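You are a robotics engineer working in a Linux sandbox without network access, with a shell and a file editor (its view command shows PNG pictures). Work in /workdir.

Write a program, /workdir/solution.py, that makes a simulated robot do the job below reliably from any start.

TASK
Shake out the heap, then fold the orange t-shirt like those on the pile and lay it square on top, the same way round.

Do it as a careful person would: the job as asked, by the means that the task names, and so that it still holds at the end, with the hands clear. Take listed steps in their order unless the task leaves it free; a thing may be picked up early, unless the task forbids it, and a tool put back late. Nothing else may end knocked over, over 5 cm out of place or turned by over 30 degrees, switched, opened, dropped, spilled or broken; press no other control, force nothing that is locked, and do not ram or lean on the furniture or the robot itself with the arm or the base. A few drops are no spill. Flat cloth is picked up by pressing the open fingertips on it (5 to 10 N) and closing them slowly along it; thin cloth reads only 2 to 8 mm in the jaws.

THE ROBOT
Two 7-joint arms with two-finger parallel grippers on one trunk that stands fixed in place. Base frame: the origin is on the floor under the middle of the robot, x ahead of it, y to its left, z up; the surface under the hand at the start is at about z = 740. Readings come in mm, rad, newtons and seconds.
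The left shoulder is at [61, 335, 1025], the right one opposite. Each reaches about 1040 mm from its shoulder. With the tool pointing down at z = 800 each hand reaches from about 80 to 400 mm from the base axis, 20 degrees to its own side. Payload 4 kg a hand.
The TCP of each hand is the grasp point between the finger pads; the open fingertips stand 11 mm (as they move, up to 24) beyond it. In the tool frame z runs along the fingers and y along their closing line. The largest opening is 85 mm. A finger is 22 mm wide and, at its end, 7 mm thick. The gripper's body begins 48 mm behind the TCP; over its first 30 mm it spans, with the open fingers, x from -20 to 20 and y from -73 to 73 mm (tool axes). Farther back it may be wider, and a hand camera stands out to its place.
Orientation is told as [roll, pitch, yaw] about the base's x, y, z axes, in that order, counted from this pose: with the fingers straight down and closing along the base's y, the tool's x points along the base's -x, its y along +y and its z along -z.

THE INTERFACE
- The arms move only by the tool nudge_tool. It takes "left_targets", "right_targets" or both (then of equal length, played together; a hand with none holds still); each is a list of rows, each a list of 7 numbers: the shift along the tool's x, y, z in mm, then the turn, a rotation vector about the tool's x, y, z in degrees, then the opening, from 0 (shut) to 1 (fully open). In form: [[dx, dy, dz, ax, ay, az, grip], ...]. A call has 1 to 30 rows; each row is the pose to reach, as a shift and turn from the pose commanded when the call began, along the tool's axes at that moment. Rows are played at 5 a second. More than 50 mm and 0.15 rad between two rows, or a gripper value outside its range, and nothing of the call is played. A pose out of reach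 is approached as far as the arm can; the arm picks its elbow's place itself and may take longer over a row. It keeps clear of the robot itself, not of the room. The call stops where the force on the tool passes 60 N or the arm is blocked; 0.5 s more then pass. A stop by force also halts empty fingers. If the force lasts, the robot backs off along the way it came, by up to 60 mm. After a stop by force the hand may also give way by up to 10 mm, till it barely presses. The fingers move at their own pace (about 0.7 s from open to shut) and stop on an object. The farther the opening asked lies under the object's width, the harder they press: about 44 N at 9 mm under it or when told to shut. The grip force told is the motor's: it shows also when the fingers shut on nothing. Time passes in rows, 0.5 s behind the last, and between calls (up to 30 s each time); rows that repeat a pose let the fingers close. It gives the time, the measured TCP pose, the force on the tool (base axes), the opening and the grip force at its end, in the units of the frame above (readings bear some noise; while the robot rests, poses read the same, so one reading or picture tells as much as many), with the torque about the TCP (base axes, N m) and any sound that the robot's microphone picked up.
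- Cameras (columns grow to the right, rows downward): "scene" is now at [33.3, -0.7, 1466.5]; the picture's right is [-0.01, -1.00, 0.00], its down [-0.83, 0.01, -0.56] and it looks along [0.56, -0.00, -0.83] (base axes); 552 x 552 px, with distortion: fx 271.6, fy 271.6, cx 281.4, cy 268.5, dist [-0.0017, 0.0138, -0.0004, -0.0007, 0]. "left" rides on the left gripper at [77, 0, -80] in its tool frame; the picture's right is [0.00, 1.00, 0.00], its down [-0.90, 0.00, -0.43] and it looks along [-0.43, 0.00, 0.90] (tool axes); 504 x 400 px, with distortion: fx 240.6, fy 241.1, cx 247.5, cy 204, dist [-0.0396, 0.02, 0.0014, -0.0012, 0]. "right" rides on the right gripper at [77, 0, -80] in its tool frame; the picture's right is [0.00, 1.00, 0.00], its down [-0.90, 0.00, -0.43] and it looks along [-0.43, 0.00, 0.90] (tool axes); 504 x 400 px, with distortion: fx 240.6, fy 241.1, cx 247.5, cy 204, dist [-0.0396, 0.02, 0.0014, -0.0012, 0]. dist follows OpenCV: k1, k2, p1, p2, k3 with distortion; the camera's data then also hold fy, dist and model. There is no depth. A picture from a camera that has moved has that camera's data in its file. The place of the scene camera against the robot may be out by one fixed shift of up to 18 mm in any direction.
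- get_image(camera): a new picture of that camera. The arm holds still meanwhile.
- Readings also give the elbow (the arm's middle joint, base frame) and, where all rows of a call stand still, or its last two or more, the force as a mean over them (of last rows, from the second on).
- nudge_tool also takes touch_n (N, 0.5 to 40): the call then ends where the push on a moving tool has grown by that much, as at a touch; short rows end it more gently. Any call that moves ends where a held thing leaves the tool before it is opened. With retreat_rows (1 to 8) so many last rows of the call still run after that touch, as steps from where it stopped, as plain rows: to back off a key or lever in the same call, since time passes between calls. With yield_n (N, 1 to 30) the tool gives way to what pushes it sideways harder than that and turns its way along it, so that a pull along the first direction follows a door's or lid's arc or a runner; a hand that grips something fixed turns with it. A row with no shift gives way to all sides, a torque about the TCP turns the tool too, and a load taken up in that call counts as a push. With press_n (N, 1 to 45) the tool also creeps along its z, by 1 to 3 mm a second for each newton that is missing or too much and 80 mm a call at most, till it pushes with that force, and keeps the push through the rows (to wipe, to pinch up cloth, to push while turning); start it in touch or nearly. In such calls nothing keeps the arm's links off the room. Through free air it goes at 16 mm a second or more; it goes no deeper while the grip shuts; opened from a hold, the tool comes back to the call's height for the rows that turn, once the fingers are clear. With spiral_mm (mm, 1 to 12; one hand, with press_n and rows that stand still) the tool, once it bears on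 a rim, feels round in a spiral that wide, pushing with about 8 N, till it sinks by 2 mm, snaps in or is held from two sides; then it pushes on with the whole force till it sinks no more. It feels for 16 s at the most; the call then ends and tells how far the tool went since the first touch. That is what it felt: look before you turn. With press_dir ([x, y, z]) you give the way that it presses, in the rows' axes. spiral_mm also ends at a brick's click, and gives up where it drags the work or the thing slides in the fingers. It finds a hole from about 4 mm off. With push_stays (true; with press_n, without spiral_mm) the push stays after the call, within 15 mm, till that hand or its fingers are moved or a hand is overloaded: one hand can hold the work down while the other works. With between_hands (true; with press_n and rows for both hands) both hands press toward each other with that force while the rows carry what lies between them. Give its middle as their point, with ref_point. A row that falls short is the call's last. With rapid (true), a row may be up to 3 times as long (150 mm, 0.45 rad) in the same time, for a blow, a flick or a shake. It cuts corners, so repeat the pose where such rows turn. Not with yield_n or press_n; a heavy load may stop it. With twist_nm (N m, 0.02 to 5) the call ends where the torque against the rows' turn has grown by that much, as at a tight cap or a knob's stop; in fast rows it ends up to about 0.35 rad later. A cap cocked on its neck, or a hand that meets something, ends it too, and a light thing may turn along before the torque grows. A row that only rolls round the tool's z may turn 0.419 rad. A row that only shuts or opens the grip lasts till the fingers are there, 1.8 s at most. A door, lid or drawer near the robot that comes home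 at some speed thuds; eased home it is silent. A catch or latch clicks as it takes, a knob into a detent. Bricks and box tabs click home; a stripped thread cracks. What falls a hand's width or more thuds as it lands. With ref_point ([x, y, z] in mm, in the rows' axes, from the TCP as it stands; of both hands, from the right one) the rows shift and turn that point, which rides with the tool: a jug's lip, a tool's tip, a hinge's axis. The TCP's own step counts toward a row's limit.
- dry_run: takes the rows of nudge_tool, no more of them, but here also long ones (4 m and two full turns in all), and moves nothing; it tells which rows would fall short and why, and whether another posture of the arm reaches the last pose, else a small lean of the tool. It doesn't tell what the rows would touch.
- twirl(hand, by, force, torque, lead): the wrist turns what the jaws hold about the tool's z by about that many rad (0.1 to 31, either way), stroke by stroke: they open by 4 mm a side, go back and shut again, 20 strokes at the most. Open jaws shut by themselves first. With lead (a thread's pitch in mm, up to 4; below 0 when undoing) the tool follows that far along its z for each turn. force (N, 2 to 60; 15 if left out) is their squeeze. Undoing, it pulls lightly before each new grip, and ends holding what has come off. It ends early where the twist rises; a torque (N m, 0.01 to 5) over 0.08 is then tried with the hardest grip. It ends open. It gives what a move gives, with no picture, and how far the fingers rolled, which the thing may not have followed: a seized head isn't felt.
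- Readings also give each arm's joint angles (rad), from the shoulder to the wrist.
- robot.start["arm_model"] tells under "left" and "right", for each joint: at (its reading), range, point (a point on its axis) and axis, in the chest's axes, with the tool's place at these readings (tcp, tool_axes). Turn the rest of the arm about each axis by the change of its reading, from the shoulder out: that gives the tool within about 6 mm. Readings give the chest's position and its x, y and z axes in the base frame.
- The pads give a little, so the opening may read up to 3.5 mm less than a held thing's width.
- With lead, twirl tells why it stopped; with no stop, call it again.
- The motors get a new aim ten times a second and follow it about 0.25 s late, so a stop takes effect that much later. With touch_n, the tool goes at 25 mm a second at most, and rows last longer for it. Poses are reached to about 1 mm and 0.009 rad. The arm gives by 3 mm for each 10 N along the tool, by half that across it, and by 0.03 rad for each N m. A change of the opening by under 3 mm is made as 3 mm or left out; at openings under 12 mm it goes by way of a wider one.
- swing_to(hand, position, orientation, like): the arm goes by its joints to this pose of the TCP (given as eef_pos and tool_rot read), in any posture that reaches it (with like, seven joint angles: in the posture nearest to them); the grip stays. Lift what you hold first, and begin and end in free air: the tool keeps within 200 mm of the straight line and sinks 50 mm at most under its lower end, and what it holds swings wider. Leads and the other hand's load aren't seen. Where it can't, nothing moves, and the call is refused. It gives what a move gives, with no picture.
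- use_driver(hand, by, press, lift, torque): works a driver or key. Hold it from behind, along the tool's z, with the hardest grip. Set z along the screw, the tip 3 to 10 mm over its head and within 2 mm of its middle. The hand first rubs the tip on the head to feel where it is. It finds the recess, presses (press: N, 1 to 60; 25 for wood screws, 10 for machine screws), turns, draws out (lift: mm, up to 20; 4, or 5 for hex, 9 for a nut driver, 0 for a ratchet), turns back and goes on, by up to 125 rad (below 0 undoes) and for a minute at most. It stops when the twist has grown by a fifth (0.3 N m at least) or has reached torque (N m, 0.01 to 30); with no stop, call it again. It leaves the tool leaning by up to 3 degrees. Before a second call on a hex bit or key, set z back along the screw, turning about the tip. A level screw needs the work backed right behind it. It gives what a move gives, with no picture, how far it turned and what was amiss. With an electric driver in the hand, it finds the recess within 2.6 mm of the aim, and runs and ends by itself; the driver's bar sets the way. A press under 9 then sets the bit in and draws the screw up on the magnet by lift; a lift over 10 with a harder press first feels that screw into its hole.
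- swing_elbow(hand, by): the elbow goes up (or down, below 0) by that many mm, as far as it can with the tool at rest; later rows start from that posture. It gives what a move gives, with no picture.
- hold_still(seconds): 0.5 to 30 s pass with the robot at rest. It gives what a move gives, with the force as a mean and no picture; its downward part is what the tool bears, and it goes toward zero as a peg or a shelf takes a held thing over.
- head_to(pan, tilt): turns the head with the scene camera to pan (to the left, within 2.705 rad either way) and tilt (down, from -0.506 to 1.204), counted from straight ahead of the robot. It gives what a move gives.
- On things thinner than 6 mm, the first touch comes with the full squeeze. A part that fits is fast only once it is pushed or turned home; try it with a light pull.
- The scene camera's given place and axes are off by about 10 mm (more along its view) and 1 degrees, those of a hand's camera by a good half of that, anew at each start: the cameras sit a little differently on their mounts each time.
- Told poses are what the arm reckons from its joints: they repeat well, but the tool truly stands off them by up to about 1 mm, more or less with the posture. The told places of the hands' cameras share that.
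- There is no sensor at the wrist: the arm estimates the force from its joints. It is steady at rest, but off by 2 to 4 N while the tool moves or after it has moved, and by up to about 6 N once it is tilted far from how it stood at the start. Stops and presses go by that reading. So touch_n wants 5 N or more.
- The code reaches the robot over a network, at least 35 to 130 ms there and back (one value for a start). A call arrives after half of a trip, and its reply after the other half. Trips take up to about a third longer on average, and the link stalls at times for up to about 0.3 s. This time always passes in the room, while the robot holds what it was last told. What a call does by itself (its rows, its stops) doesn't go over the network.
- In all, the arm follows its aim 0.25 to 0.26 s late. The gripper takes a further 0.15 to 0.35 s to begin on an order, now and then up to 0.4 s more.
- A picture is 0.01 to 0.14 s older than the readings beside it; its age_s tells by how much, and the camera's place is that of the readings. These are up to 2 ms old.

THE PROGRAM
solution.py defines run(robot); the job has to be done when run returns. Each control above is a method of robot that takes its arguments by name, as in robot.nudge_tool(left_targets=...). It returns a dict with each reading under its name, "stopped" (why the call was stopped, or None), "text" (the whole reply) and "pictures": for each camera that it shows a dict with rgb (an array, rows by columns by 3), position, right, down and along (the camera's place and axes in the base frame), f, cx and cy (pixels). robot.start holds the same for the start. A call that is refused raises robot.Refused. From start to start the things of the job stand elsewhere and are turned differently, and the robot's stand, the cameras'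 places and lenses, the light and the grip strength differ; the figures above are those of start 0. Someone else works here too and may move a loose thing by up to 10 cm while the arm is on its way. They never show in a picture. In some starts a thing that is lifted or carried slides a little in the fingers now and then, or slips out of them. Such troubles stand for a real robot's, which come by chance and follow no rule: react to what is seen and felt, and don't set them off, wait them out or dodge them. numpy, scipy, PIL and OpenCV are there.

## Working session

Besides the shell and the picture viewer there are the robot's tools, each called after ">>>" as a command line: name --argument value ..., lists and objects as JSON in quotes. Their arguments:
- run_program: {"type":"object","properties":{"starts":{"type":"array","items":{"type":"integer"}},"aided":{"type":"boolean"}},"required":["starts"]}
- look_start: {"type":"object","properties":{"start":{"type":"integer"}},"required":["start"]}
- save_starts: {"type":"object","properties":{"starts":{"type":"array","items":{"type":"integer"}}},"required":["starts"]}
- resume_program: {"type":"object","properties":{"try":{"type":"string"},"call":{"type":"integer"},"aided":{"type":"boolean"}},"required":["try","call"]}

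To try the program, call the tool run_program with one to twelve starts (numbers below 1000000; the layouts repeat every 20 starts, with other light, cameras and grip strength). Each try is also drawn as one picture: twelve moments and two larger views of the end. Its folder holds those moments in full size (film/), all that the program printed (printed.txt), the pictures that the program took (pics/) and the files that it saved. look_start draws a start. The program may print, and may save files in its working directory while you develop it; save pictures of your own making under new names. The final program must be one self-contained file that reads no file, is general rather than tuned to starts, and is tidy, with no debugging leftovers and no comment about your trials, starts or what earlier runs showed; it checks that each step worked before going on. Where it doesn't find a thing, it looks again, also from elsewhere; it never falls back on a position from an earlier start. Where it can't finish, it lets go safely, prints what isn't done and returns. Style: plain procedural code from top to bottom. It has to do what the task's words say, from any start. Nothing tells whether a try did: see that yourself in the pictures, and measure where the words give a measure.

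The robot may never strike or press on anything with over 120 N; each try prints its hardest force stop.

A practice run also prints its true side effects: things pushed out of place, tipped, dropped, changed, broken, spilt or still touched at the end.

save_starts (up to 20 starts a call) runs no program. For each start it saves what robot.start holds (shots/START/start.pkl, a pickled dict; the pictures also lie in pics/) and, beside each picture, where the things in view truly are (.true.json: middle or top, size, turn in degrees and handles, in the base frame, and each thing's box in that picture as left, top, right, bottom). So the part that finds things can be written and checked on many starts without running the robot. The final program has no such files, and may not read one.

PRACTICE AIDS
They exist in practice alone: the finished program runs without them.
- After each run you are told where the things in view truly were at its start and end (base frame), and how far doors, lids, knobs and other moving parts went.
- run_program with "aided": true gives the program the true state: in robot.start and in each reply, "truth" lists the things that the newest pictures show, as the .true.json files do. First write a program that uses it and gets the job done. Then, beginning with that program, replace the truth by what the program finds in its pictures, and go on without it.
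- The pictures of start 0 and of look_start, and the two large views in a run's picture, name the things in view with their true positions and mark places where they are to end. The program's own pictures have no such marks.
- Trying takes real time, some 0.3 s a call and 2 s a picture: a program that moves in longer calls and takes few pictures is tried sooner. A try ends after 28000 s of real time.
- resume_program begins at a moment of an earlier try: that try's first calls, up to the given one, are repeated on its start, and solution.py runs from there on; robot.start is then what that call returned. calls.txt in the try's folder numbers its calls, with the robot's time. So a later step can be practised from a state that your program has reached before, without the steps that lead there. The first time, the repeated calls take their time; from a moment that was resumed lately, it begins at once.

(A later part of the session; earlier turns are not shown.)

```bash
    move(joined({hand: [shifted(hand, (0, 0, 40))] for hand in HANDS}, abreast([[x, 0, top]], apart)))
    play(abreast([[x, 0, top]], min(apart + 330, 790)), 100, touch_n=7)
    if len(state["held"]) < 2:
        raise Trouble("the shirt slipped out of the fingers")
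    move(abreast([[x, 0, top]], span() - 8))
    shake(HANDS, (-100, 0, 0))
    outline, printed = cloth_in_air(x)
    return np.c_[outline[:, 0], top - outline[:, 1]], printed


def take_apex(hand, depth, y):
    """Trail the hanging flap over the table; one hand lets go and pinches the flap's tip."""
    laid = min(260, depth - 140)
    move(abreast([[680, 0, TABLE + depth + 30], [610 - laid, 0, TABLE + depth - laid]], span() - 30), 340)
    let_go([hand], 0.6)
    move({hand: [shifted(hand, (0, 0, 100)), pose_at(hand, [570, y, 1200], 0, 0, (10, 0))]}, rest=1)
    take_end(hand, [1, 0])


def lay_towards(depth, y):
    """Lay the hanging shirt down with its lower edge at the far side of the table."""
    apart, middle = span() - 10, state["lane"] - y
    middle = min(middle, 380 - apart / 2)
    move(joined(abreast([[800, middle, TABLE + depth + 40]], apart), abreast([[800, middle, TABLE + depth + 39]], apart),
                abreast([[400, middle, TABLE + depth - 350]], apart), abreast([[290, middle, TABLE + 70]], min(apart, 520))), 300)
    let_go(HANDS)


def take_hem(hem):
    """Pinch both corners of the hem. If it lies along x, the left hand takes the far one."""
    angle, corners = hem
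    inward = unit(corners[0] - corners[1])
    spots = [corner - 20 * heading(angle) - side * 20 * inward for side, corner in zip((1, -1), corners)]
    yaw = wrap(bearing(inward) - 90 + 20, 180) - 20
    spots.sort(key=lambda spot: -spot @ heading(yaw + 90))
    pinch({hand: pinch_pose(hand, [*spot, level_at(spot) + 10], yaw, 0.5) for hand, spot in zip(HANDS, spots)})


def turn_round():
    """Put the hem down a quarter turn round, so that the hands can take it the other way about."""
    apart, y, length = span(), state["lane"], SHIRT_LENGTH - 15
    move(joined(abreast([[560, y, TABLE + length + 50]], apart, 45), abreast([[490, y + 30, TABLE + length + 30]], apart, 90)), 400, rest=2)
    move(abreast([[490, y + 245, TABLE + length - 215], [490, y - 65, TABLE + 90], [490, y - 160, TABLE + 14]], apart, 90), 300)
    let_go(HANDS, 0.4)


def lay_away():
    """Lay the shirt, held by its hem, on its front with the collar towards the robot."""
    apart, y, length = span(), state["lane"], SHIRT_LENGTH - 15
    move(abreast([[260, y, TABLE + length + 35]], apart), 350, rest=LAY_REST)
    move(abreast([[360, y, TABLE + length - 55], [810, y, TABLE + 120], [900, y, TABLE + 12]], apart), 240)
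    let_go(HANDS, 0.4)


def regrip():
    """Judge from the way the shirt hangs between both hands what to take next."""
    if span() < 250:
        return let_go(state["held"][:1], 0.6)
    outline, printed = hold_up()
    y, depth = outline[outline[:, 1].argmax()]
    bottom = outline[outline[:, 1] > depth - 90, 0]
    nearer = LEFT if y > 0 else RIGHT
    square = depth > 490 and np.ptp(bottom) > 380
    if span() > 680 and not square and depth > 300:
        take_apex(nearer, depth, y)
    elif depth > 480 and span() > SHIRT_WIDTH + 30:
        lay_towards(depth, (bottom.min() + bottom.max()) / 2 if square else 0)
    elif square:
        turn_round() if printed else lay_away()
    elif np.ptp(bottom) < 230 and abs(np.hypot(span() / 2 - abs(y), depth) - SHIRT_WIDTH + 15) < 45:
        take_apex(OTHER[nearer], depth, y)
    else:
        let_go(state["held"][:1], 0.6)


def open_out():
    """Regrip the shirt until it lies flat on its front; returns its points and its middle line."""
    hem_tries = 0
    for _ in range(40):
        try:
            if len(state["held"]) == 2:
                regrip()
            elif state["held"]:
                take_lowest(state["held"][0])
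            else:
                views = survey()
                points, printed = cloth_on_table(views)
                hem = find_hem(points)
                line = hem and not printed and lies_flat(points, hem)
                if line:
                    return points, line
                hem_tries = hem_tries + 1 if hem and hem_tries < 4 else 0
                take_hem(hem) if hem_tries else take_heap(views)
        except Trouble as trouble:
            print("While shaking out:", trouble)
            free = [hand for hand in HANDS if hand not in state["held"]]
            if free:
                let_go(free)
    raise Trouble("the shirt would not open out")
E
cat > e_fold.py <<'E'


# ---------------------------------------------------------------- folding

def fold_side(far, points, origin, angle):
    """Turn one side of the shirt over about a line. The far hand takes the hem, the other the sleeve."""
    near, side = OTHER[far], SIDE[far]
    along, outward = heading(angle), side * heading(angle + 90)
    corner = points[np.argmax(points @ (along + outward))]
    hem = corner - 22 * along
    hem += outward * (((points[abs((points - hem) @ along) < 8] - hem) @ outward).max() - 16)
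    upper = points[(points - corner) @ along < -0.5 * SHIRT_LENGTH]
    spots = {far: hem, near: extremity(upper, outward - 0.45 * along)}
    poses = {far: pinch_pose(far, [*spots[far], TABLE + 10], angle, 0.5),
             near: pinch_pose(near, [*spots[near], TABLE + 14], angle + side * 90, 0.5, 26)}
    move({far: poses[far] + [0, 0, 170, 0, 0, 0, 0], near: poses[near] + [*(-150 * outward), 170, 0, 0, 0, 0]})
    pinch(poses, {far: -outward})
    ways = {}
    for hand, height in ((far, 18), (near, 28)):
        start = tips(hand)[:2]
        reach = (start - origin) @ outward - FOLD_ALLOWANCE[hand == far]
        pull = 4 * along * (1 if hand == far else -1)
        ways[hand] = [tips_at(hand, [*(start + pull + reach * (np.cos(turn) - 1) * outward),
                                     TABLE + 6 + (height - 6) * turn / np.pi + 0.8 * reach * np.sin(turn)], lean=poses[hand][3:5])
                      for turn in np.radians([40, 80, 120, 155, 180])]
    move(ways, 200)
    let_go(HANDS, 0.3)
    move({hand: [shifted(hand, [*(-FOLD_SWEEP * outward), 12]), shifted(hand, [*(-FOLD_SWEEP * outward), 90])] for hand in HANDS}, 240)


def folded_edge(points, origin, angle, side):
    """The line of a folded edge, which must be straight."""
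    along, _ = local(points, origin, angle)
    places, *edges = slices(points, origin, angle, along.min() + 60, along.max() - 20)
    edge = edges[side > 0]
    if np.ptp(edge - np.polyval(np.polyfit(places, edge, 1), places)) > STRAIGHT:
        raise Trouble("a side fold is crooked")
    return fitted(origin, angle, places, edge)


def fold_sides(points, line):
    """Fold both sides in to the width of the pile; returns the points of the strip."""
    width = state["pile"][3] - 4
    origin, angle = line
    fold_side(LEFT, points, placed_on(origin, angle, 0, width / 2), angle)
    points, _ = cloth_on_table(survey(), level=TABLE + 6)
    origin, angle = folded_edge(points, origin, angle, 1)
    fold_side(RIGHT, points, placed_on(origin, angle, 0, -width), angle)
    points, _ = cloth_on_table(survey(), level=TABLE + 8)
    folded_edge(points, origin, angle, -1)
    return points


def take_shoulders(points):
    """Pinch the strip through all its layers beside the collar; returns its length below the fingers."""
    middle, angle, length, width = rectangle(points, 0)
    along, across = local(points, middle, angle)
    poses, anchors = {}, {}
    for hand in HANDS:
        side = SIDE[hand]
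        if GRIP == "along":
            y = side * (width / 2 - 36)
            spot = placed_on(middle, angle, along[abs(across - y) < 12].min() + 20, y)
            poses[hand] = pinch_pose(hand, [*spot, TABLE + 16], angle - side * 90, 0.65, {LEFT: 10, RIGHT: 20}[hand])
            anchors[hand] = heading(angle)
        else:
            y = side * (width / 2 - 22)
            spot = placed_on(middle, angle, along[abs(across - y + side * 20) < 12].min() + 22, y)
            poses[hand] = pinch_pose(hand, [*spot, TABLE + 16], angle, 0.65)
            anchors[hand] = -side * heading(angle + 90)
    move({hand: pose + [0, SIDE[hand] * 40, 170, 0, 0, 0, 0] for hand, pose in poses.items()})
    pinch(poses, anchors)
    return {hand: np.subtract(local(tips(hand)[:2], middle, angle), [-length / 2, 0]) for hand in HANDS}, angle, length


def stack(points):
    """Hang the strip by its shoulders and lay it on the pile there and back, which folds the hem under."""
    state["pile"] = middle, angle, length, _ = rectangle(cloth_on_table(look_at_pile(), teal, state["pile top"])[0], state["pile"][1])
    grips, turn, strip = take_shoulders(points)
    inset = np.mean([grips[hand][0] for hand in HANDS])
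    below = strip - inset
    yaws = {hand: state["pose"][hand][5] - turn for hand in HANDS}

    def way(origin, angle, level, stops, leans):
        return {hand: [tips_at(hand, [*placed_on(origin, angle, along, grips[hand][1] + SIDE[hand] * 2), level + height],
                               angle + yaws[hand], lean=leans[hand]) for along, height in stops] for hand in HANDS}

    start = np.mean([tips(hand)[:2] - grips[hand][1] * heading(turn + 90) for hand in HANDS], axis=0)
    clear = state["pile top"] - TABLE + below + 40
    move(way(start, turn, TABLE, [(15, 60), (130, 260), (300, 480), (330, clear)], {hand: state["pose"][hand][3:5] for hand in HANDS}), 300)
    dev("strip hangs")
    leans = {hand: (0, -20) for hand in HANDS}
    far, near = length / 2 - 4, -length / 2 + 4
    hem = near + strip - (far - near) - HEM_ALLOWANCE
    move(way(middle, angle, state["pile top"], [(hem + 15, below + 35)], leans), 220, rest=4)
    dev("over pile")
    turning = below - (hem - near)
    move(way(middle, angle, state["pile top"], [(hem - 5, below), (hem - 50, below - 35), (near - 15, turning - 10)], leans), 160)
    dev("hem laid")
    move(way(middle, angle, state["pile top"], [(near + 70, turning - 60), (far - inset - 110, 125), (far - inset - 25, 50), (far - inset, 32)], leans), 160)
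    dev("top laid")
    let_go(HANDS, 0.3)
    dev("released")
    sweep = STACK_SWEEP * heading(angle)
    move({hand: [shifted(hand, [*sweep, 8]), shifted(hand, [*sweep, 80])] for hand in HANDS}, 150)


def faults():
    """What is wrong with the shirt on the pile."""
    middle, angle, length, width = state["pile"]
    points, printed = cloth_on_table(look_at_pile(), level=state["pile top"] + 14)
    along, across = local(points, middle, angle)
    overhang = np.array([along.max(), -along.min(), across.max(), -across.min()]) - np.repeat([length, width], 2) / 2
    dev(f"overhang {overhang} fill {len(points) * CELL ** 2 / (np.ptp(along) * np.ptp(across)):.2f} printed {printed}")
    found = []
    if not printed:
        found.append("its front is not on top")
    if abs(overhang).max() > 25 or max(abs(overhang[:2].sum()), abs(overhang[2:].sum())) > 25:
        found.append("it does not match the edges of the pile")
    return found


def run(robot):
    wake_up(robot)
    for _ in range(ROUNDS):
        try:
            stack(fold_sides(*open_out()))
            amiss = faults()
        except Trouble as trouble:
            amiss = [str(trouble)]
            let_go(HANDS)
        if not amiss:
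            print("The shirt is folded and lies on the pile.")
            return
        print("Not done:", "; ".join(amiss))
E
cat > dev.py <<'E'

# ---------------------------------------------------------------- DEV
import time, json, sys, traceback
np.set_printoptions(precision=1, suppress=True, linewidth=200, threshold=24)
LOG = open("log.txt", "w")
STACK = []
def log(*a):
    print(*a, file=LOG, flush=True)
class TimeUp(BaseException):
    pass

class Spy:
    def __init__(self, robot):
        self.r = robot; self.start = robot.start; self.Refused = robot.Refused; self.n = 0; self.t0 = time.time(); self.t = 0
    def __getattr__(self, name):
        def call(**kw):
            if self.t > TIME_CAP and name != "get_image":
                raise TimeUp
            r = getattr(self.r, name)(**kw)
            self.n += 1; self.t = r.get("time_s") or self.t
            who = STACK[::-1][:2]
            s = f"#{self.n} [{self.t}|{time.time()-self.t0:.0f}] {'<'.join(who)}"
            if name == "get_image":
                s += " shot " + kw["camera"]
                p = r["pictures"][kw["camera"]]
                cv2.imwrite(f"c{self.n:03d}_{kw['camera']}.png", p["rgb"][..., ::-1])
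                json.dump({k: (np.asarray(v).tolist()) for k, v in p.items() if k != "rgb"} | {"who": STACK, "t": self.t, "tips": {h: tips(h).tolist() for h in HANDS}, "opening": {h: state["reading"][h + "_opening"] for h in HANDS}, "truth": r.get("truth"), "mount": {c: state["mount"][c].tolist() for c in CAMERAS}}, open(f"c{self.n:03d}_{kw['camera']}.json", "w"))
                for t in r.get("truth") or []:
                    state.setdefault("truth", {})[t["name"]] = t
                    if "orange" in t["name"] and "own_corners" in t:
                        s += f" own {np.array(t['own_corners'], int).tolist()} neck {t['neck']} open {t['lies_open']} top {t['top_z']}"
            elif "left_eef_pos" in r:
                state["reading"] = r
                for h in HANDS:
                    if name != "nudge_tool" or h + "_targets" in kw:
                        s += f" |{h[0]} {measured(h).round().astype(int).tolist()} F{np.round(r[h+'_contact_force']).astype(int).tolist()} o{r[h+'_opening']} g{r[h+'_grasp_force']:.0f}"
                if name == "nudge_tool": s += f" rows {len(kw.get('left_targets') or kw.get('right_targets'))}"
                if r["right_elbow"][1] < -520: s += f" ELBOW {r['right_elbow']}"
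                extra = [l[:190] for l in r["text"].split("\n") if not l.startswith(("left_", "right_", "chest", "head", "time", "left j", "right j", "truth", "stops so", "hardest"))]
                if extra: s += f"\n      !! {extra} J {r['left_joint angles']} {r['right_joint angles']}"
            log(s)
            return r
        return call

def brief(v):
    if isinstance(v, np.ndarray) and v.size > 24: return f"<{len(v)} pts {v.min(0)}..{v.max(0)}>"
    if isinstance(v, dict): return "{" + ", ".join(f"{k}: {brief(x)}" for k, x in v.items()) + "}" if "rgb" not in v else "view"
    if isinstance(v, (tuple, list)): return "(" + ", ".join(brief(x) for x in v) + ")"
    if isinstance(v, (float, np.floating)): return f"{v:.1f}"
    return str(v)

def traced(f):
    def g(*a, **k):
        STACK.append(f.__name__)
        try:
            if f.__name__ in ARGS: log(f"  > {f.__name__}{brief(a)}")
            r = f(*a, **k)
            if r is not None and f.__name__ not in ("survey", "look_at_pile"): log(f"  < {f.__name__} = {brief(r)}" + (f" span {span():.0f}" if f.__name__ == "hold_up" else ""))
            return r
        except Trouble as e:
            if not getattr(e, "seen", 0): e.seen = 1; log(f"  TROUBLE in {f.__name__}: {e}")
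            raise
        finally:
            STACK.pop()
    return g
ARGS = "take_apex lay_towards fold_side take_hem take_lowest pinch".split()
for _n in TRACED.split():
    globals()[_n] = traced(globals()[_n])

_run = run
def run(robot):
    vary(robot)
    try:
        _run(Spy(robot))
    except TimeUp:
        print("TIME CAP")
    except Exception:
        traceback.print_exc(file=LOG); print(traceback.format_exc()[-600:])
    log("mount", state["mount"], "pile", brief(state.get("pile")), state.get("pile top"), "truth", state.get("truth", {}).get("folded teal t-shirt"))
E
cat > v1.py <<'E'

TRACED = "wake_up calibrate look_at_pile survey shake take_heap take_end take_lowest hold_up take_apex lay_towards take_hem turn_round lay_away fold_side folded_edge take_shoulders stack faults pinch let_go find_hem lies_flat rectangle cloth_on_table"
TIME_CAP, ROUNDS, STRAIGHT = 330, 1, 60
FOLD_ALLOWANCE, HEM_ALLOWANCE = (10, 10), 15
def dev(what):
    log("  DEV", what)
    for c in {"strip hangs": ["scene", "scene"], "over pile": ["scene"] * 3, "hem laid": ["scene", RIGHT], "top laid": CAMERAS, "released": HANDS}.get(what, []):
        picture(c)
    if what.startswith("overhang"):
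        print(what)
        c = state["pile"][0]
        move({LEFT: pose_at(LEFT, [c[0], c[1] + 420, 980], -90, 0, (0, -45)), RIGHT: pose_at(RIGHT, [c[0] - 40, c[1], 1130], 0, 0, (12, 0))})
        for c in CAMERAS: picture(c)
def vary(robot):
    import pickle
    global GRIP, LAY_REST, FOLD_SWEEP, STACK_SWEEP
    k = KEYS.get(tuple(np.round(robot.start["left_eef_pos"][:2]).astype(int)), 0)
    GRIP = ("along", "across")[k % 2]; STACK_SWEEP = (25, 0)[k // 2 % 2]; FOLD_SWEEP = (0, 15)[k % 3 == 0]; LAY_REST = (4, 0)[k % 4 in (1, 2)]
    print("variant", k, GRIP, STACK_SWEEP, FOLD_SWEEP, LAY_REST); log("variant", k, GRIP, STACK_SWEEP, FOLD_SWEEP, LAY_REST)
E
python3 - <<'E'
import pickle,numpy as np
K={tuple(int(v) for v in np.round(pickle.load(open(f'/workdir/shots/{s}/start.pkl','rb'))['left_eef_pos'][:2])):s for s in range(20)}
print(len(K)); open('/workdir/w/keys.py','w').write(f'\nKEYS = {K}\n')
E
./mk a_head.py b_arm.py c_eye.py d_open.py e_fold.py keys.py v1.py dev.py
```

```text
20
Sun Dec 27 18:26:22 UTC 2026
```

```bash
cd /workdir/w; wc -l *.py; cat a_head.py b_arm.py
```

```text
   46 a_head.py
  191 b_arm.py
  226 c_eye.py
   28 cam.py
  194 d_open.py
   79 dev.py
   16 e1.py
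   41 e2.py
  110 e3.py
   48 e4.py
   84 e5.py
  135 e_fold.py
   61 fake.py
    2 keys.py
   44 kin.py
   83 lib0.py
  112 lib1.py
   60 lib2.py
   11 sheet.py
    7 t1.py
   18 t2.py
   14 t3.py
   22 t4.py
   22 tl.py
   19 v1.py
 1673 total
"""Shake out a heaped t-shirt, fold it like those on the pile and lay it on top of them.

Lengths are in mm and angles in degrees, in the robot's base frame. A hand's pose is the vector
[x, y, z, lean towards x, lean towards y, yaw, opening]; at yaw 0 the fingers close along y and
the hand's camera is on the far side. Cloth on the table is handled as an array of the xy points
that it covers.
"""
import cv2
import numpy as np
from scipy.ndimage import binary_fill_holes
from scipy.optimize import least_squares
from scipy.spatial.transform import Rotation

HANDS = LEFT, RIGHT = "left", "right"
CAMERAS = (LEFT, RIGHT, "scene")
SIDE = {LEFT: 1, RIGHT: -1}
OTHER = {LEFT: RIGHT, RIGHT: LEFT}
SHOULDER = {hand: np.array([61.0, 335.0 * SIDE[hand], 1025.0]) for hand in HANDS}
UPPER_ARM, FOREARM, HAND_LENGTH, JAW_TRAVEL = 421.0, 314.0, 310.0, 42.5
FINGERS_DOWN = np.diag([-1.0, 1.0, -1.0])
TABLE = 740.0
CELL, MAP_CORNER, MAP_SIZE = 2.0, np.array([120.0, -800.0]), (440, 730)
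SHIRT_WIDTH, SHIRT_LENGTH = 470.0, 630.0

state = {}


class Trouble(Exception):
    """A step did not work."""


def unit(vector):
    vector = np.asarray(vector, float)
    return vector / max(np.linalg.norm(vector), 1e-9)


def heading(angle):
    return np.array([np.cos(np.radians(angle)), np.sin(np.radians(angle))])


def bearing(vector):
    return np.degrees(np.arctan2(vector[1], vector[0]))


def wrap(angle, period=360):
    return (angle + period / 2) % period - period / 2

# ---------------------------------------------------------------- arms

def tool_axes(pose):
    lean = Rotation.from_rotvec([pose[4], -pose[3], 0], degrees=True)
    return (lean * Rotation.from_euler("z", pose[5] + 180, degrees=True)).as_matrix() @ FINGERS_DOWN


def measured(hand):
    """The pose that the arm reports, without the opening."""
    reading = state["reading"]
    axes = Rotation.from_euler("xyz", reading[hand + "_tool_rot"]).as_matrix() @ FINGERS_DOWN
    lean = np.degrees(np.arccos(np.clip(-axes[2, 2], -1, 1))) * unit(axes[:2, 2])
    upright = Rotation.from_rotvec([-lean[1], lean[0], 0], degrees=True).as_matrix() @ axes
    if hand in state["pose"]:
        about = state["pose"][hand][5]
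    else:
        about = -SIDE[hand] * (35 + np.degrees(reading[hand + "_joint angles"][6]))
    return np.array([*reading[hand + "_eef_pos"], *lean, about + wrap(bearing(upright[:, 0]) - about)])


def azimuth(hand, point):
    return bearing(np.asarray(point[:2]) - SHOULDER[hand][:2])


def lean_range(hand, point):
    """The least and the most that the tool may lean away from its shoulder at a point."""
    leans = np.arange(-40.0, 100.0)
    out = np.linalg.norm(point[:2] - SHOULDER[hand][:2]) - HAND_LENGTH * np.sin(np.radians(leans))
    up = point[2] - SHOULDER[hand][2] + HAND_LENGTH * np.cos(np.radians(leans))
    span = np.hypot(out, up)
    at_wrist = np.arccos(np.clip((span ** 2 + FOREARM ** 2 - UPPER_ARM ** 2) / (2 * span * FOREARM), -1, 1))
    wrist_bend = np.degrees(np.arctan2(up, out) - at_wrist) + 90 - leans
    excess = np.max([span - 705, 262 - span, 5 * (wrist_bend - 106), 0 * span], axis=0)
    good = leans[excess <= excess.min()]
    return good[0], good[-1]


def within_reach(hand, pose):
    """The pose with its lean changed as little as the arm's reach demands."""
    outward = heading(azimuth(hand, pose))
    lean = pose[3:5] @ outward
    pose = pose.copy()
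    pose[3:5] += (np.clip(lean, *lean_range(hand, pose[:3])) - lean) * outward
    return pose


def pose_at(hand, point, yaw=None, grip=None, lean=(0, 0)):
    """A reachable pose at a point; yaw and opening stay as they are unless given."""
    now = state["pose"][hand]
    pose = np.array([*point, *lean, now[5] if yaw is None else yaw, now[6] if grip is None else grip], float)
    return within_reach(hand, pose)


def shifted(hand, by=(0, 0, 0), grip=None):
    now = state["pose"][hand]
    return pose_at(hand, now[:3] + by, grip=grip, lean=now[3:5])


def tip_offset(pose):
    """From the TCP to where the fingers would touch a level surface."""
    axes = tool_axes(pose)
    beyond = 24.5 - 13.5 * pose[6] ** 2.2
    edge = -np.clip(axes[2, 0] * 3, -1, 1) * 11 * axes[:, 0]
    return beyond * axes[:, 2] + edge - [0, 0, abs(axes[2, 1]) * (JAW_TRAVEL * pose[6] + 5)]


def tips(hand):
    return state["pose"][hand][:3] + tip_offset(state["pose"][hand])


def tips_at(hand, point, yaw=None, grip=None, lean=(0, 0)):
    """A reachable pose that has the fingertips, not the TCP, at a point."""
    pose = pose_at(hand, point, yaw, grip, lean)
    pose[:3] -= tip_offset(pose)
    return pose


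def span():
    return np.linalg.norm(tips(LEFT) - tips(RIGHT))


def abreast(stops, apart, angle=0):
    """Ways that keep the hands side by side while the point between them visits the stops."""
    return {hand: [tips_at(hand, np.add(stop, [*(SIDE[hand] * apart / 2 * heading(angle + 90)), 0]), angle) for stop in stops]
            for hand in HANDS}


def joined(*ways):
    return {hand: [pose for way in ways for pose in way[hand]] for hand in ways[0]}


def send(rows, **options):
    """Play rows of poses (hand -> list) and return why the arms stopped early, if they did."""
    stopped = None
    for first in range(0, len(next(iter(rows.values()))), 30):
        targets = {}
        for hand, poses in rows.items():
            start = state["pose"][hand]
            back = tool_axes(start).T
            targets[hand + "_targets"] = [
                np.r_[back @ (pose[:3] - start[:3]), Rotation.from_matrix(back @ tool_axes(pose)).as_rotvec(degrees=True),
                      np.clip(pose[6], 0, 1)].tolist() for pose in poses[first:first + 30]]
        reading = state["reading"] = state["robot"].nudge_tool(**targets, **options)
        stopped = reading["stopped"] or ("out of reach" if "out of reach" in reading["text"] else None)
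        for hand, poses in rows.items():
            known = 6 if stopped else 3
            state["pose"][hand] = np.r_[measured(hand)[:known], poses[first:first + 30][-1][known:]]
        state["held"] = [hand for hand in state["held"] if reading[hand + "_opening"] > 0.7]
        if stopped:
            break
    return stopped


def play(ways, speed, rest=0, **options):
    """Move the hands together through their waypoints (hand -> pose or list of poses)."""
    ways = {hand: np.vstack([state["pose"][hand], way]) for hand, way in ways.items()}
    step = speed / 5
    turn = 7.5 if step <= 48 else 14
    rows = {hand: [] for hand in ways}
    for leg in range(len(next(iter(ways.values()))) - 1):
        fine, effort = {}, 0
        for hand, way in ways.items():
            line = np.linspace(way[leg], way[leg + 1], 21)
            fine[hand] = np.array([line[0]] + [within_reach(hand, pose) for pose in line[1:-1]] + [line[-1]])
            change = np.diff(fine[hand], axis=0)
            rotation = np.linalg.norm(change[:, 3:5], axis=1) + np.abs(change[:, 5])
            effort = np.maximum(effort, np.maximum(np.linalg.norm(change[:, :3], axis=1) / step, rotation / turn))
        clock = np.r_[0, np.cumsum(effort + 1e-6)]
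        ticks = np.linspace(0, clock[-1], int(np.ceil(clock[-1])) + 1)[1:]
        for hand in ways:
            rows[hand] += list(np.array([np.interp(ticks, clock, column) for column in fine[hand].T]).T)
    if step > 48:
        options["rapid"] = True
    return send({hand: poses + poses[-1:] * rest for hand, poses in rows.items()}, **options)


def move(ways, speed=500, rest=0):
    """Like play, but the hands must arrive and still hold what they held."""
    held = list(state["held"])
    stopped = play(ways, speed, rest)
    if stopped == "out of reach":
        goals = {hand: np.atleast_2d(way)[-1] for hand, way in ways.items()}
        play(goals, speed, rest)
        if all(np.linalg.norm(goal[:3] - state["pose"][hand][:3]) < 30 for hand, goal in goals.items()):
            stopped = None
    if state["held"] != held:
        raise Trouble("the shirt slipped out of the fingers")
    if stopped:
        raise Trouble(f"an arm was stopped: {stopped}")


def swing(hand, pose):
    """Go to a pose by the joints, into the posture with the elbow up."""
    direction = np.radians(azimuth(hand, pose))
    like = [-SIDE[hand] * direction, 0.3, 0, 1.5, 0, 1.3, -SIDE[hand] * (np.radians(pose[5]) - direction)]
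    orientation = Rotation.from_matrix(tool_axes(pose) @ FINGERS_DOWN).as_euler("xyz")
    state["reading"] = state["robot"].swing_to(hand=hand, position=pose[:3].tolist(), orientation=orientation.tolist(),
                                               like=[float(angle) for angle in like])
    state["pose"][hand] = pose
    state["pose"][hand] = np.r_[measured(hand), state["reading"][hand + "_opening"] / (2 * JAW_TRAVEL)]


def pinch_pose(hand, point, yaw, width, lean=0):
    """Open fingertips at a point, both equally low: the tool leans only across their closing line."""
    ahead = heading(yaw)
    leans = sorted(np.arange(-60, 61, 2), key=lambda other: abs(other - lean))
    poses = (tips_at(hand, point, yaw, width, other * ahead) for other in leans)
    return next((pose for pose in poses if abs(pose[3:5] @ heading(yaw + 90)) < 0.3), tips_at(hand, point, yaw, width))


def pinch(poses, anchors=None):
    """Press the fingertips on the cloth and shut them. The finger that an anchor points to stays put."""
    move({hand: [within_reach(hand, pose + [0, 0, height, 0, 0, 0, 0]) for height in (85, 40, 14)] + [pose]
          for hand, pose in poses.items()})
    rows = {}
    for hand, pose in poses.items():
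        start = state["pose"][hand]
        travel = np.r_[(anchors or {}).get(hand, np.zeros(2)) * JAW_TRAVEL * pose[6], 0, 0, 0, 0, -pose[6]]
        shares = [0] * 5 + ([0.25, 0.5, 0.75, 1, 1] if anchors else [0.5, 1])
        rows[hand] = [start + share * travel for share in shares]
    down = unit(sum(-tool_axes(pose)[2] for pose in poses.values()))
    send(rows, press_n=7, press_dir=down.tolist())
    state["held"] += [hand for hand in poses if 0.7 < state["reading"][hand + "_opening"]]
    if not set(poses) <= set(state["held"]):
        raise Trouble("a pinch caught no cloth")


def let_go(hands, opening=0.5):
    state["held"] = [hand for hand in state["held"] if hand not in hands]
    send({hand: [np.r_[state["pose"][hand][:6], opening]] for hand in hands})
```

```bash
cd /workdir/w; cat c_eye.py
```

```text
# ---------------------------------------------------------------- cameras

def labelled(view, camera):
    return dict(view, camera=camera, opening=state["reading"].get(camera + "_opening", 0))


def picture(camera):
    return labelled(state["robot"].get_image(camera=camera)["pictures"][camera], camera)


def placed(view, fix=None):
    """Place and axes of a view's camera, corrected for the way it sits on its mount."""
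    fix = state["mount"][view["camera"]] if fix is None else fix
    axes = np.array([view["right"], view["down"], view["along"]], float)
    return view["position"] + fix[:3] @ axes, Rotation.from_rotvec(fix[3:], degrees=True).as_matrix() @ axes


def sampled(view, image, points):
    """What an image from a view shows at a grid of points in space."""
    origin, axes = placed(view)
    local = ((points - origin) @ axes.T).astype(np.float32)
    x, y = np.moveaxis(local[..., :2] / np.maximum(local[..., 2:], 1e-3), -1, 0).clip(-1.7, 1.7)
    k1, k2, p1, p2, k3 = map(float, view["dist"])
    r2 = x * x + y * y
    scale = 1 + r2 * (k1 + r2 * (k2 + r2 * k3))
    columns = view["f"] * (x * scale + 2 * p1 * x * y + p2 * (r2 + 2 * x * x)) + view["cx"]
    rows = view["fy"] * (y * scale + 2 * p2 * x * y + p1 * (r2 + 2 * y * y)) + view["cy"]
    return cv2.remap(image, np.float32(columns), np.float32(rows), cv2.INTER_LINEAR)


def map_xy(cells):
    """Table coordinates of (column, row) cells of the map."""
    return MAP_CORNER + CELL * np.asarray(cells, float)


def from_above(view, image, level):
    """An image from a view as a map of the table at a level: columns run along x, rows along y."""
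    cells = np.stack(np.meshgrid(np.arange(MAP_SIZE[0]), np.arange(MAP_SIZE[1])), -1)
    return sampled(view, image, np.dstack([map_xy(cells), np.full(cells.shape[:2], level)]))


def unhidden(view):
    """The part of a picture that the camera's own gripper cannot hide."""
    free = np.ones(view["rgb"].shape[:2], np.uint8)
    if view["camera"] in HANDS:
        half = 0.12 + 0.0046 * view["opening"]
        outline = np.array([[-half, 0.06], [half, 0.06], [half + 0.1, 0.28], [half + 0.24, 0.28], [1.2, 0.72], [1.2, 1.2]])
        outline = np.vstack([outline, outline[:1:-1] * [-1, 1]])
        cv2.fillPoly(free, [np.int32(outline * view["f"] + [view["cx"], view["cy"]])], 0)
    return free


def orange(view):
    return cv2.inRange(cv2.cvtColor(view["rgb"], cv2.COLOR_RGB2HSV), (2, 125, 30), (13, 255, 255)) // 255


def teal(view):
    return cv2.inRange(cv2.cvtColor(view["rgb"], cv2.COLOR_RGB2HSV), (68, 70, 32), (100, 255, 255)) // 255


def largest_patch(mask):
    """The largest patch of a mask with its holes filled, and how many cells the holes had."""
    count, labels, stats, _ = cv2.connectedComponentsWithStats(cv2.morphologyEx(np.uint8(mask), cv2.MORPH_OPEN, np.ones((3, 3))))
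    if count < 2 or stats[1:, cv2.CC_STAT_AREA].max() < 300:
        raise Trouble("the cloth is not in view")
    patch = labels == 1 + stats[1:, cv2.CC_STAT_AREA].argmax()
    filled = binary_fill_holes(patch)
    return filled, cv2.morphologyEx(np.uint8(filled & ~patch), cv2.MORPH_OPEN, np.ones((4, 4))).sum()


def cloth_on_table(views, colour=orange, level=TABLE + 4, agreement=0.5):
    """The points that a cloth covers, and whether its print shows."""
    seen = votes = 0
    for view in views:
        weight = np.float32(unhidden(view)) * (3 if view["camera"] in HANDS else 1)
        seen = seen + from_above(view, weight, level)
        votes = votes + from_above(view, weight * colour(view), level)
    patch, holes = largest_patch(votes > agreement * seen + 1e-3)
    return map_xy(np.argwhere(patch)[:, ::-1]), holes * CELL ** 2 > 3000


def cloth_in_air(x):
    """The (y, z) points of the shirt's outline as it hangs at x, and whether its print shows."""
    view = picture("scene")
    ys, zs = np.meshgrid(np.arange(-600, 600, CELL), np.arange(TABLE - 60, 1600, CELL))
    patch, holes = largest_patch(sampled(view, orange(view), np.dstack([np.full(ys.shape, x), ys, zs])))
    return np.c_[ys[patch], zs[patch]], holes * CELL ** 2 > 3000


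def landmarks(views):
    """Spots on and near the table that several views show, as rays in each camera's own axes."""
    level, half, search = TABLE + 30, 11, 22
    maps, usable = [], []
    for view in views:
        maps.append(cv2.GaussianBlur(from_above(view, cv2.cvtColor(view["rgb"], cv2.COLOR_RGB2GRAY), level), (0, 0), 1.2))
        still = unhidden(view) & (1 - cv2.dilate(orange(view), np.ones((5, 5))))
        usable.append(cv2.erode(from_above(view, still, level), np.ones((2 * half + 1,) * 2), borderValue=0))
        usable[-1][:, int((750 - MAP_CORNER[0]) / CELL):] = 0
    padded = [np.pad(image, half + search) for image in maps]
    tracks = []
    for first in [index for index, view in enumerate(views) if view["camera"] in HANDS]:
        corners = cv2.goodFeaturesToTrack(maps[first], 40, 0.02, 12, mask=usable[first], blockSize=11)
        for column, row in [] if corners is None else np.int32(corners[:, 0]):
            patch = padded[first][row + search:, column + search:][:2 * half + 1, :2 * half + 1]
            track = np.zeros((len(views), 3))
            for index, view in enumerate(views):
                window = padded[index][row:, column:][:2 * (half + search) + 1, :2 * (half + search) + 1]
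                score = cv2.matchTemplate(window, patch, cv2.TM_CCOEFF_NORMED)
                _, best, _, (x, y) = cv2.minMaxLoc(score)
                cell = np.array([column + x - search, row + y - search])
                if best < 0.88 or min(x, y) == 0 or max(x, y) == 2 * search or (cell < 0).any() or (cell >= MAP_SIZE).any():
                    continue
                peak = [(line[0] - line[2]) / (2 * (line[0] + line[2]) - 4 * line[1] - 1e-9)
                        for line in (score[y, x - 1:x + 2], score[y - 1:y + 2, x])]
                if usable[index][cell[1], cell[0]] and cv2.circle(score, (x, y), 7, 0, -1).max() < best - 0.06:
                    origin, axes = placed(view)
                    track[index] = axes @ unit(np.r_[map_xy(cell + peak), level] - origin)
            if track.any(axis=1).sum() >= 3:
                tracks.append(track)
    return np.reshape(tracks, (-1, len(views), 3))


def meeting_points(views, tracks, mount):
    """Where the rays of each landmark meet, and by how much each of them misses that point."""
    origins, axes = map(np.array, zip(*[placed(view, mount[view["camera"]]) for view in views]))
    rays = np.einsum("tvi,vij->tvj", tracks, axes)
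    across = tracks.any(axis=2)[..., None, None] * np.eye(3) - rays[..., None] * rays[..., None, :]
    points = np.linalg.solve(across.sum(axis=1), np.einsum("tvij,vj->ti", across, origins)[..., None])[..., 0]
    return points, np.einsum("tvij,tvj->tvi", across, points[:, None] - origins)


def calibrate(views):
    """Find how the cameras sit on their mounts, so that all views agree; returns the landmarks."""
    spread = np.array([[3.5] * 3 + [0.35] * 3] * 2 + [[9] * 3 + [0.6] * 3])

    def mount(scaled):
        return dict(zip(CAMERAS, scaled.reshape(3, 6) * spread))

    def misfit(scaled):
        return np.r_[meeting_points(views, tracks, mount(scaled))[1].ravel(), 1.5 * scaled]

    tracks, guess = landmarks(views), np.zeros(18)
    for limit in (35, 8, 4, 2.5):
        points, misses = meeting_points(views, tracks, mount(guess))
        tracks = tracks[(np.linalg.norm(misses, axis=2) < limit).all(axis=1) & (abs(points[:, 2] - TABLE - 40) < 80)]
        guess = least_squares(misfit, guess, loss="soft_l1", max_nfev=12).x
    state["mount"] = mount(guess)
    return meeting_points(views, tracks, state["mount"])[0]


# ---------------------------------------------------------------- shapes

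def local(points, origin, angle):
    """Coordinates along and to the left of a line."""
    return ((points - origin) @ np.array([heading(angle), heading(angle + 90)]).T).T


def placed_on(origin, angle, along, across):
    return origin + along * heading(angle) + across * heading(angle + 90)


def slices(points, origin, angle, start, stop):
    """Cuts across a line, every 20 mm: their places along it and their right and left ends."""
    along, across = local(points, origin, angle)
    cuts = [(place, across[abs(along - place) < 4]) for place in np.arange(start, stop, 20)]
    cuts = [(place, cut.min(), cut.max()) for place, cut in cuts if len(cut)]
    if len(cuts) < 3:
        raise Trouble("the cloth is too short")
    return np.array(cuts).T


def fitted(origin, angle, along, across):
    """The straight line through points that are given against another line."""
    slope, offset = np.polyfit(along, across, 1)
    return placed_on(origin, angle, 0, offset), angle + np.degrees(np.arctan(slope))


def rectangle(points, angle):
    """Middle, direction, length and width of a cloth with straight sides that lies about along an angle."""
    middle = points.mean(axis=0)
    for _ in range(3):
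        along, _ = local(points, middle, angle)
        places, right, left = slices(points, middle, angle, along.min() + 70, along.max() - 60)
        middle, angle = fitted(middle, angle, places, (right + left) / 2)
    along, _ = local(points, middle, angle)
    return placed_on(middle, angle, (along.min() + along.max()) / 2, 0), angle, np.ptp(along), np.median(left - right)


def extremity(points, direction):
    """A spot just inside the cloth where it reaches farthest in a direction."""
    tip = points[np.argmax(points @ direction)]
    return points[np.linalg.norm(points - tip, axis=1) < 32].mean(axis=0)


def find_hem(points):
    """The direction in which the cloth ends in a square edge as wide as the shirt, and that edge's corners."""
    sparse, depth = points[::7], 160
    best, found = 0.87, None
    for angle in range(-180, 180, 2):
        along, across = local(sparse, 0, angle)
        band = across[along > along.max() - depth]
        fill = len(band) * 7 * CELL ** 2 / (depth * np.ptp(band) + 1)
        if abs(np.ptp(band) - SHIRT_WIDTH + 10) < 50 and fill > best:
            best, found = fill, angle
    if found is None:
        return None
    along, across = local(points, 0, found)
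    band = along > along.max() - depth
    return found, [points[band][np.argmax((along + side * across)[band])] for side in (1, -1)]


def lies_flat(points, hem):
    """The shirt's middle line, from the hem, if it lies spread out with the hem at the far side."""
    angle, corners = hem
    origin = np.mean(corners, axis=0)
    if abs(angle) > 15:
        return None
    places, right, left = slices(points, origin, angle, -320, -50)
    origin, angle = fitted(origin, angle, places, (right + left) / 2)
    along, across = local(points, origin, angle)
    shoulders = [along[abs(across - side * 135) < 10].min() for side in (1, -1)]
    if min(left - right) < SHIRT_WIDTH - 35 or np.ptp(along) < SHIRT_LENGTH - 30 or max(shoulders) > along.min() + 60:
        return None
    return origin, angle
```

```bash
cd /workdir/w; cat d_open.py
```

```text
# ---------------------------------------------------------------- looking round

def wake_up(robot):
    """Bring the arms into their working posture, calibrate the cameras and find the pile."""
    state.update(robot=robot, reading=robot.start, pose={}, held=[], mount={camera: np.zeros(6) for camera in CAMERAS})
    for hand in HANDS:
        state["pose"][hand] = np.r_[measured(hand), 1]
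    views = [labelled(robot.start["pictures"][hand], hand) for hand in HANDS]
    robot.head_to(pan=0, tilt=0.78)
    swing(LEFT, pose_at(LEFT, [430, 400, 1220], 0))
    swing(RIGHT, pose_at(RIGHT, [430, -300, 1220], 0))
    for left, right, yaw in ((400, 100, 0), (-120, -420, 0), (470, -470, 90)):
        move({hand: pose_at(hand, [420, y, 1220], -SIDE[hand] * yaw, 0) for hand, y in zip(HANDS, (left, right))}, rest=1)
        views += [picture(hand) for hand in HANDS]
    views.append(picture("scene"))
    marks = calibrate(views)
    pile, _ = cloth_on_table(views[-2:], teal, TABLE + 38)
    on_pile = marks[np.linalg.norm(marks[:, :2] - pile.mean(axis=0), axis=1) < 110, 2]
    state["pile top"] = np.median(on_pile) if len(on_pile) > 2 else TABLE + 38
    state["pile"] = rectangle(pile, 0)
    state["lane"] = np.clip(pile[:, 1].max() + 300, 35, 80)


def look_at_pile():
    """Pictures of the pile from right above it."""
    middle = state["pile"][0]
    move({LEFT: [shifted(LEFT, (0, 0, 60)), pose_at(LEFT, [450, 200, 1150], 0)],
          RIGHT: [shifted(RIGHT, (0, 0, 60)), pose_at(RIGHT, [middle[0] - 30, middle[1], 1300], 0, 0, (15, 0))]}, rest=1)
    return [picture(RIGHT)]


def survey():
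    """Pictures of the table's middle, with the empty hands raised."""
    move({hand: [shifted(hand, (0, 0, 30)), shifted(hand, (0, 0, 90)),
                 pose_at(hand, [480, state["lane"] + SIDE[hand] * 150, 1280], 0, 0, (25, 0))] for hand in HANDS}, 600, rest=1)
    return [picture(camera) for camera in CAMERAS]


def level_at(point):
    """The height of what the cloth lies on at a point."""
    middle, angle, length, width = state["pile"]
    along, across = local(point, middle, angle)
    return state["pile top"] if abs(along) < length / 2 + 30 and abs(across) < width / 2 + 30 else TABLE


# ---------------------------------------------------------------- shaking out

def shake(hands, stroke):
    move({hand: [shifted(hand, np.multiply(stroke, share)) for share in (1, 1, 0, 0, 1, 1, 0)] for hand in hands}, 720, rest=4)


def take_heap(views):
    """Pinch the lying shirt where it sticks out farthest."""
    points, _ = cloth_on_table(views, agreement=0.9)
    free = points[(abs(points[:, 1] - state["lane"]) < 240) & (abs(points[:, 0] - 540) < 270)]
    if len(free) < 500:
        free = points
    outward = free - points.mean(axis=0)
    direction = unit(outward[np.argmax(np.linalg.norm(outward, axis=1))])
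    spot = extremity(free, direction) - 8 * direction
    hand = LEFT if spot[1] > 0 else RIGHT
    yaw = np.clip(azimuth(hand, spot), -45, 45)
    move({OTHER[hand]: pose_at(OTHER[hand], [430, -SIDE[hand] * 380, 1150], 0)})
    pinch({hand: pinch_pose(hand, [*spot, level_at(spot) + 16], yaw, 0.6)})


def take_end(hand, direction):
    """Pinch the end of the shirt that trails on the table below the hand's camera."""
    points, _ = cloth_on_table([picture(hand)], level=TABLE + 8)
    spot = extremity(points, direction)
    pinch({hand: pinch_pose(hand, [*spot, level_at(spot) + 12], 0, 0.5)})


def take_lowest(holder):
    """Shake the shirt from one hand, trail its lowest end over the table and pinch that with the other."""
    hand, side = OTHER[holder], -SIDE[holder]
    x, y, top = 480, state["lane"] + side * 90, 1540
    park = pose_at(hand, [430, y + side * 300, 1150], 0, 0.5)
    move({holder: [shifted(holder, (0, 0, 80)), tips_at(holder, [x, y - side * 100, max(1250, tips(holder)[2])], 0),
                   tips_at(holder, [x, y, top], 0)],
          hand: [shifted(hand, (0, 0, 80)), park, park]}, 600)
    shake([holder], (0, 0, -110))
    length = top - cloth_in_air(x)[0][:, 1].min()
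    laid = np.clip(length - 150, 80, 260)
    move({holder: [tips_at(holder, [x, y, TABLE + length + 30]),
                   tips_at(holder, [x, y - side * (laid + 90), max(TABLE + length - laid, TABLE + 100)])],
          hand: [park, pose_at(hand, [x - 60, y + side * 40, 1200], 0, 0, (8, 0))]}, 380, rest=1)
    take_end(hand, [0, side])


def hold_up():
    """Stretch and shake the shirt between both hands; returns its outline and whether its print shows."""
    x, top, apart = 660, 1410, 0.98 * span()
    move(joined({hand: [shifted(hand, (0, 0, 40))] for hand in HANDS}, abreast([[x, 0, top]], apart)))
    play(abreast([[x, 0, top]], min(apart + 330, 790)), 100, touch_n=7)
    if len(state["held"]) < 2:
        raise Trouble("the shirt slipped out of the fingers")
    move(abreast([[x, 0, top]], span() - 8))
    shake(HANDS, (-100, 0, 0))
    outline, printed = cloth_in_air(x)
    return np.c_[outline[:, 0], top - outline[:, 1]], printed


def take_apex(hand, depth, y):
    """Trail the hanging flap over the table; one hand lets go and pinches the flap's tip."""
    laid = min(260, depth - 140)
    move(abreast([[680, 0, TABLE + depth + 30], [610 - laid, 0, TABLE + depth - laid]], span() - 30), 340)
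    let_go([hand], 0.6)
    move({hand: [shifted(hand, (0, 0, 100)), pose_at(hand, [570, y, 1200], 0, 0, (10, 0))]}, rest=1)
    take_end(hand, [1, 0])


def lay_towards(depth, y):
    """Lay the hanging shirt down with its lower edge at the far side of the table."""
    apart, middle = span() - 10, state["lane"] - y
    middle = min(middle, 380 - apart / 2)
    move(joined(abreast([[800, middle, TABLE + depth + 40]], apart), abreast([[800, middle, TABLE + depth + 39]], apart),
                abreast([[400, middle, TABLE + depth - 350]], apart), abreast([[290, middle, TABLE + 70]], min(apart, 520))), 300)
    let_go(HANDS)


def take_hem(hem):
    """Pinch both corners of the hem. If it lies along x, the left hand takes the far one."""
    angle, corners = hem
    inward = unit(corners[0] - corners[1])
    spots = [corner - 20 * heading(angle) - side * 20 * inward for side, corner in zip((1, -1), corners)]
    yaw = wrap(bearing(inward) - 90 + 20, 180) - 20
    spots.sort(key=lambda spot: -spot @ heading(yaw + 90))
    pinch({hand: pinch_pose(hand, [*spot, level_at(spot) + 10], yaw, 0.5) for hand, spot in zip(HANDS, spots)})


def turn_round():
    """Put the hem down a quarter turn round, so that the hands can take it the other way about."""
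    apart, y, length = span(), state["lane"], SHIRT_LENGTH - 15
    move(joined(abreast([[560, y, TABLE + length + 50]], apart, 45), abreast([[490, y + 30, TABLE + length + 30]], apart, 90)), 400, rest=2)
    move(abreast([[490, y + 245, TABLE + length - 215], [490, y - 65, TABLE + 90], [490, y - 160, TABLE + 14]], apart, 90), 300)
    let_go(HANDS, 0.4)


def lay_away():
    """Lay the shirt, held by its hem, on its front with the collar towards the robot."""
    apart, y, length = span(), state["lane"], SHIRT_LENGTH - 15
    move(abreast([[260, y, TABLE + length + 35]], apart), 350, rest=LAY_REST)
    move(abreast([[360, y, TABLE + length - 55], [810, y, TABLE + 120], [900, y, TABLE + 12]], apart), 240)
    let_go(HANDS, 0.4)


def regrip():
    """Judge from the way the shirt hangs between both hands what to take next."""
    if span() < 250:
        return let_go(state["held"][:1], 0.6)
    outline, printed = hold_up()
    y, depth = outline[outline[:, 1].argmax()]
    bottom = outline[outline[:, 1] > depth - 90, 0]
    nearer = LEFT if y > 0 else RIGHT
    square = depth > 490 and np.ptp(bottom) > 380
    if span() > 680 and not square and depth > 300:
        take_apex(nearer, depth, y)
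    elif depth > 480 and span() > SHIRT_WIDTH + 30:
        lay_towards(depth, (bottom.min() + bottom.max()) / 2 if square else 0)
    elif square:
        turn_round() if printed else lay_away()
    elif np.ptp(bottom) < 230 and abs(np.hypot(span() / 2 - abs(y), depth) - SHIRT_WIDTH + 15) < 45:
        take_apex(OTHER[nearer], depth, y)
    else:
        let_go(state["held"][:1], 0.6)


def open_out():
    """Regrip the shirt until it lies flat on its front; returns its points and its middle line."""
    hem_tries = 0
    for _ in range(40):
        try:
            if len(state["held"]) == 2:
                regrip()
            elif state["held"]:
                take_lowest(state["held"][0])
            else:
                views = survey()
                points, printed = cloth_on_table(views)
                hem = find_hem(points)
                line = hem and not printed and lies_flat(points, hem)
                if line:
                    return points, line
                hem_tries = hem_tries + 1 if hem and hem_tries < 4 else 0
                take_hem(hem) if hem_tries else take_heap(views)
        except Trouble as trouble:
            print("While shaking out:", trouble)
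            free = [hand for hand in HANDS if hand not in state["held"]]
            if free:
                let_go(free)
    raise Trouble("the shirt would not open out")
```

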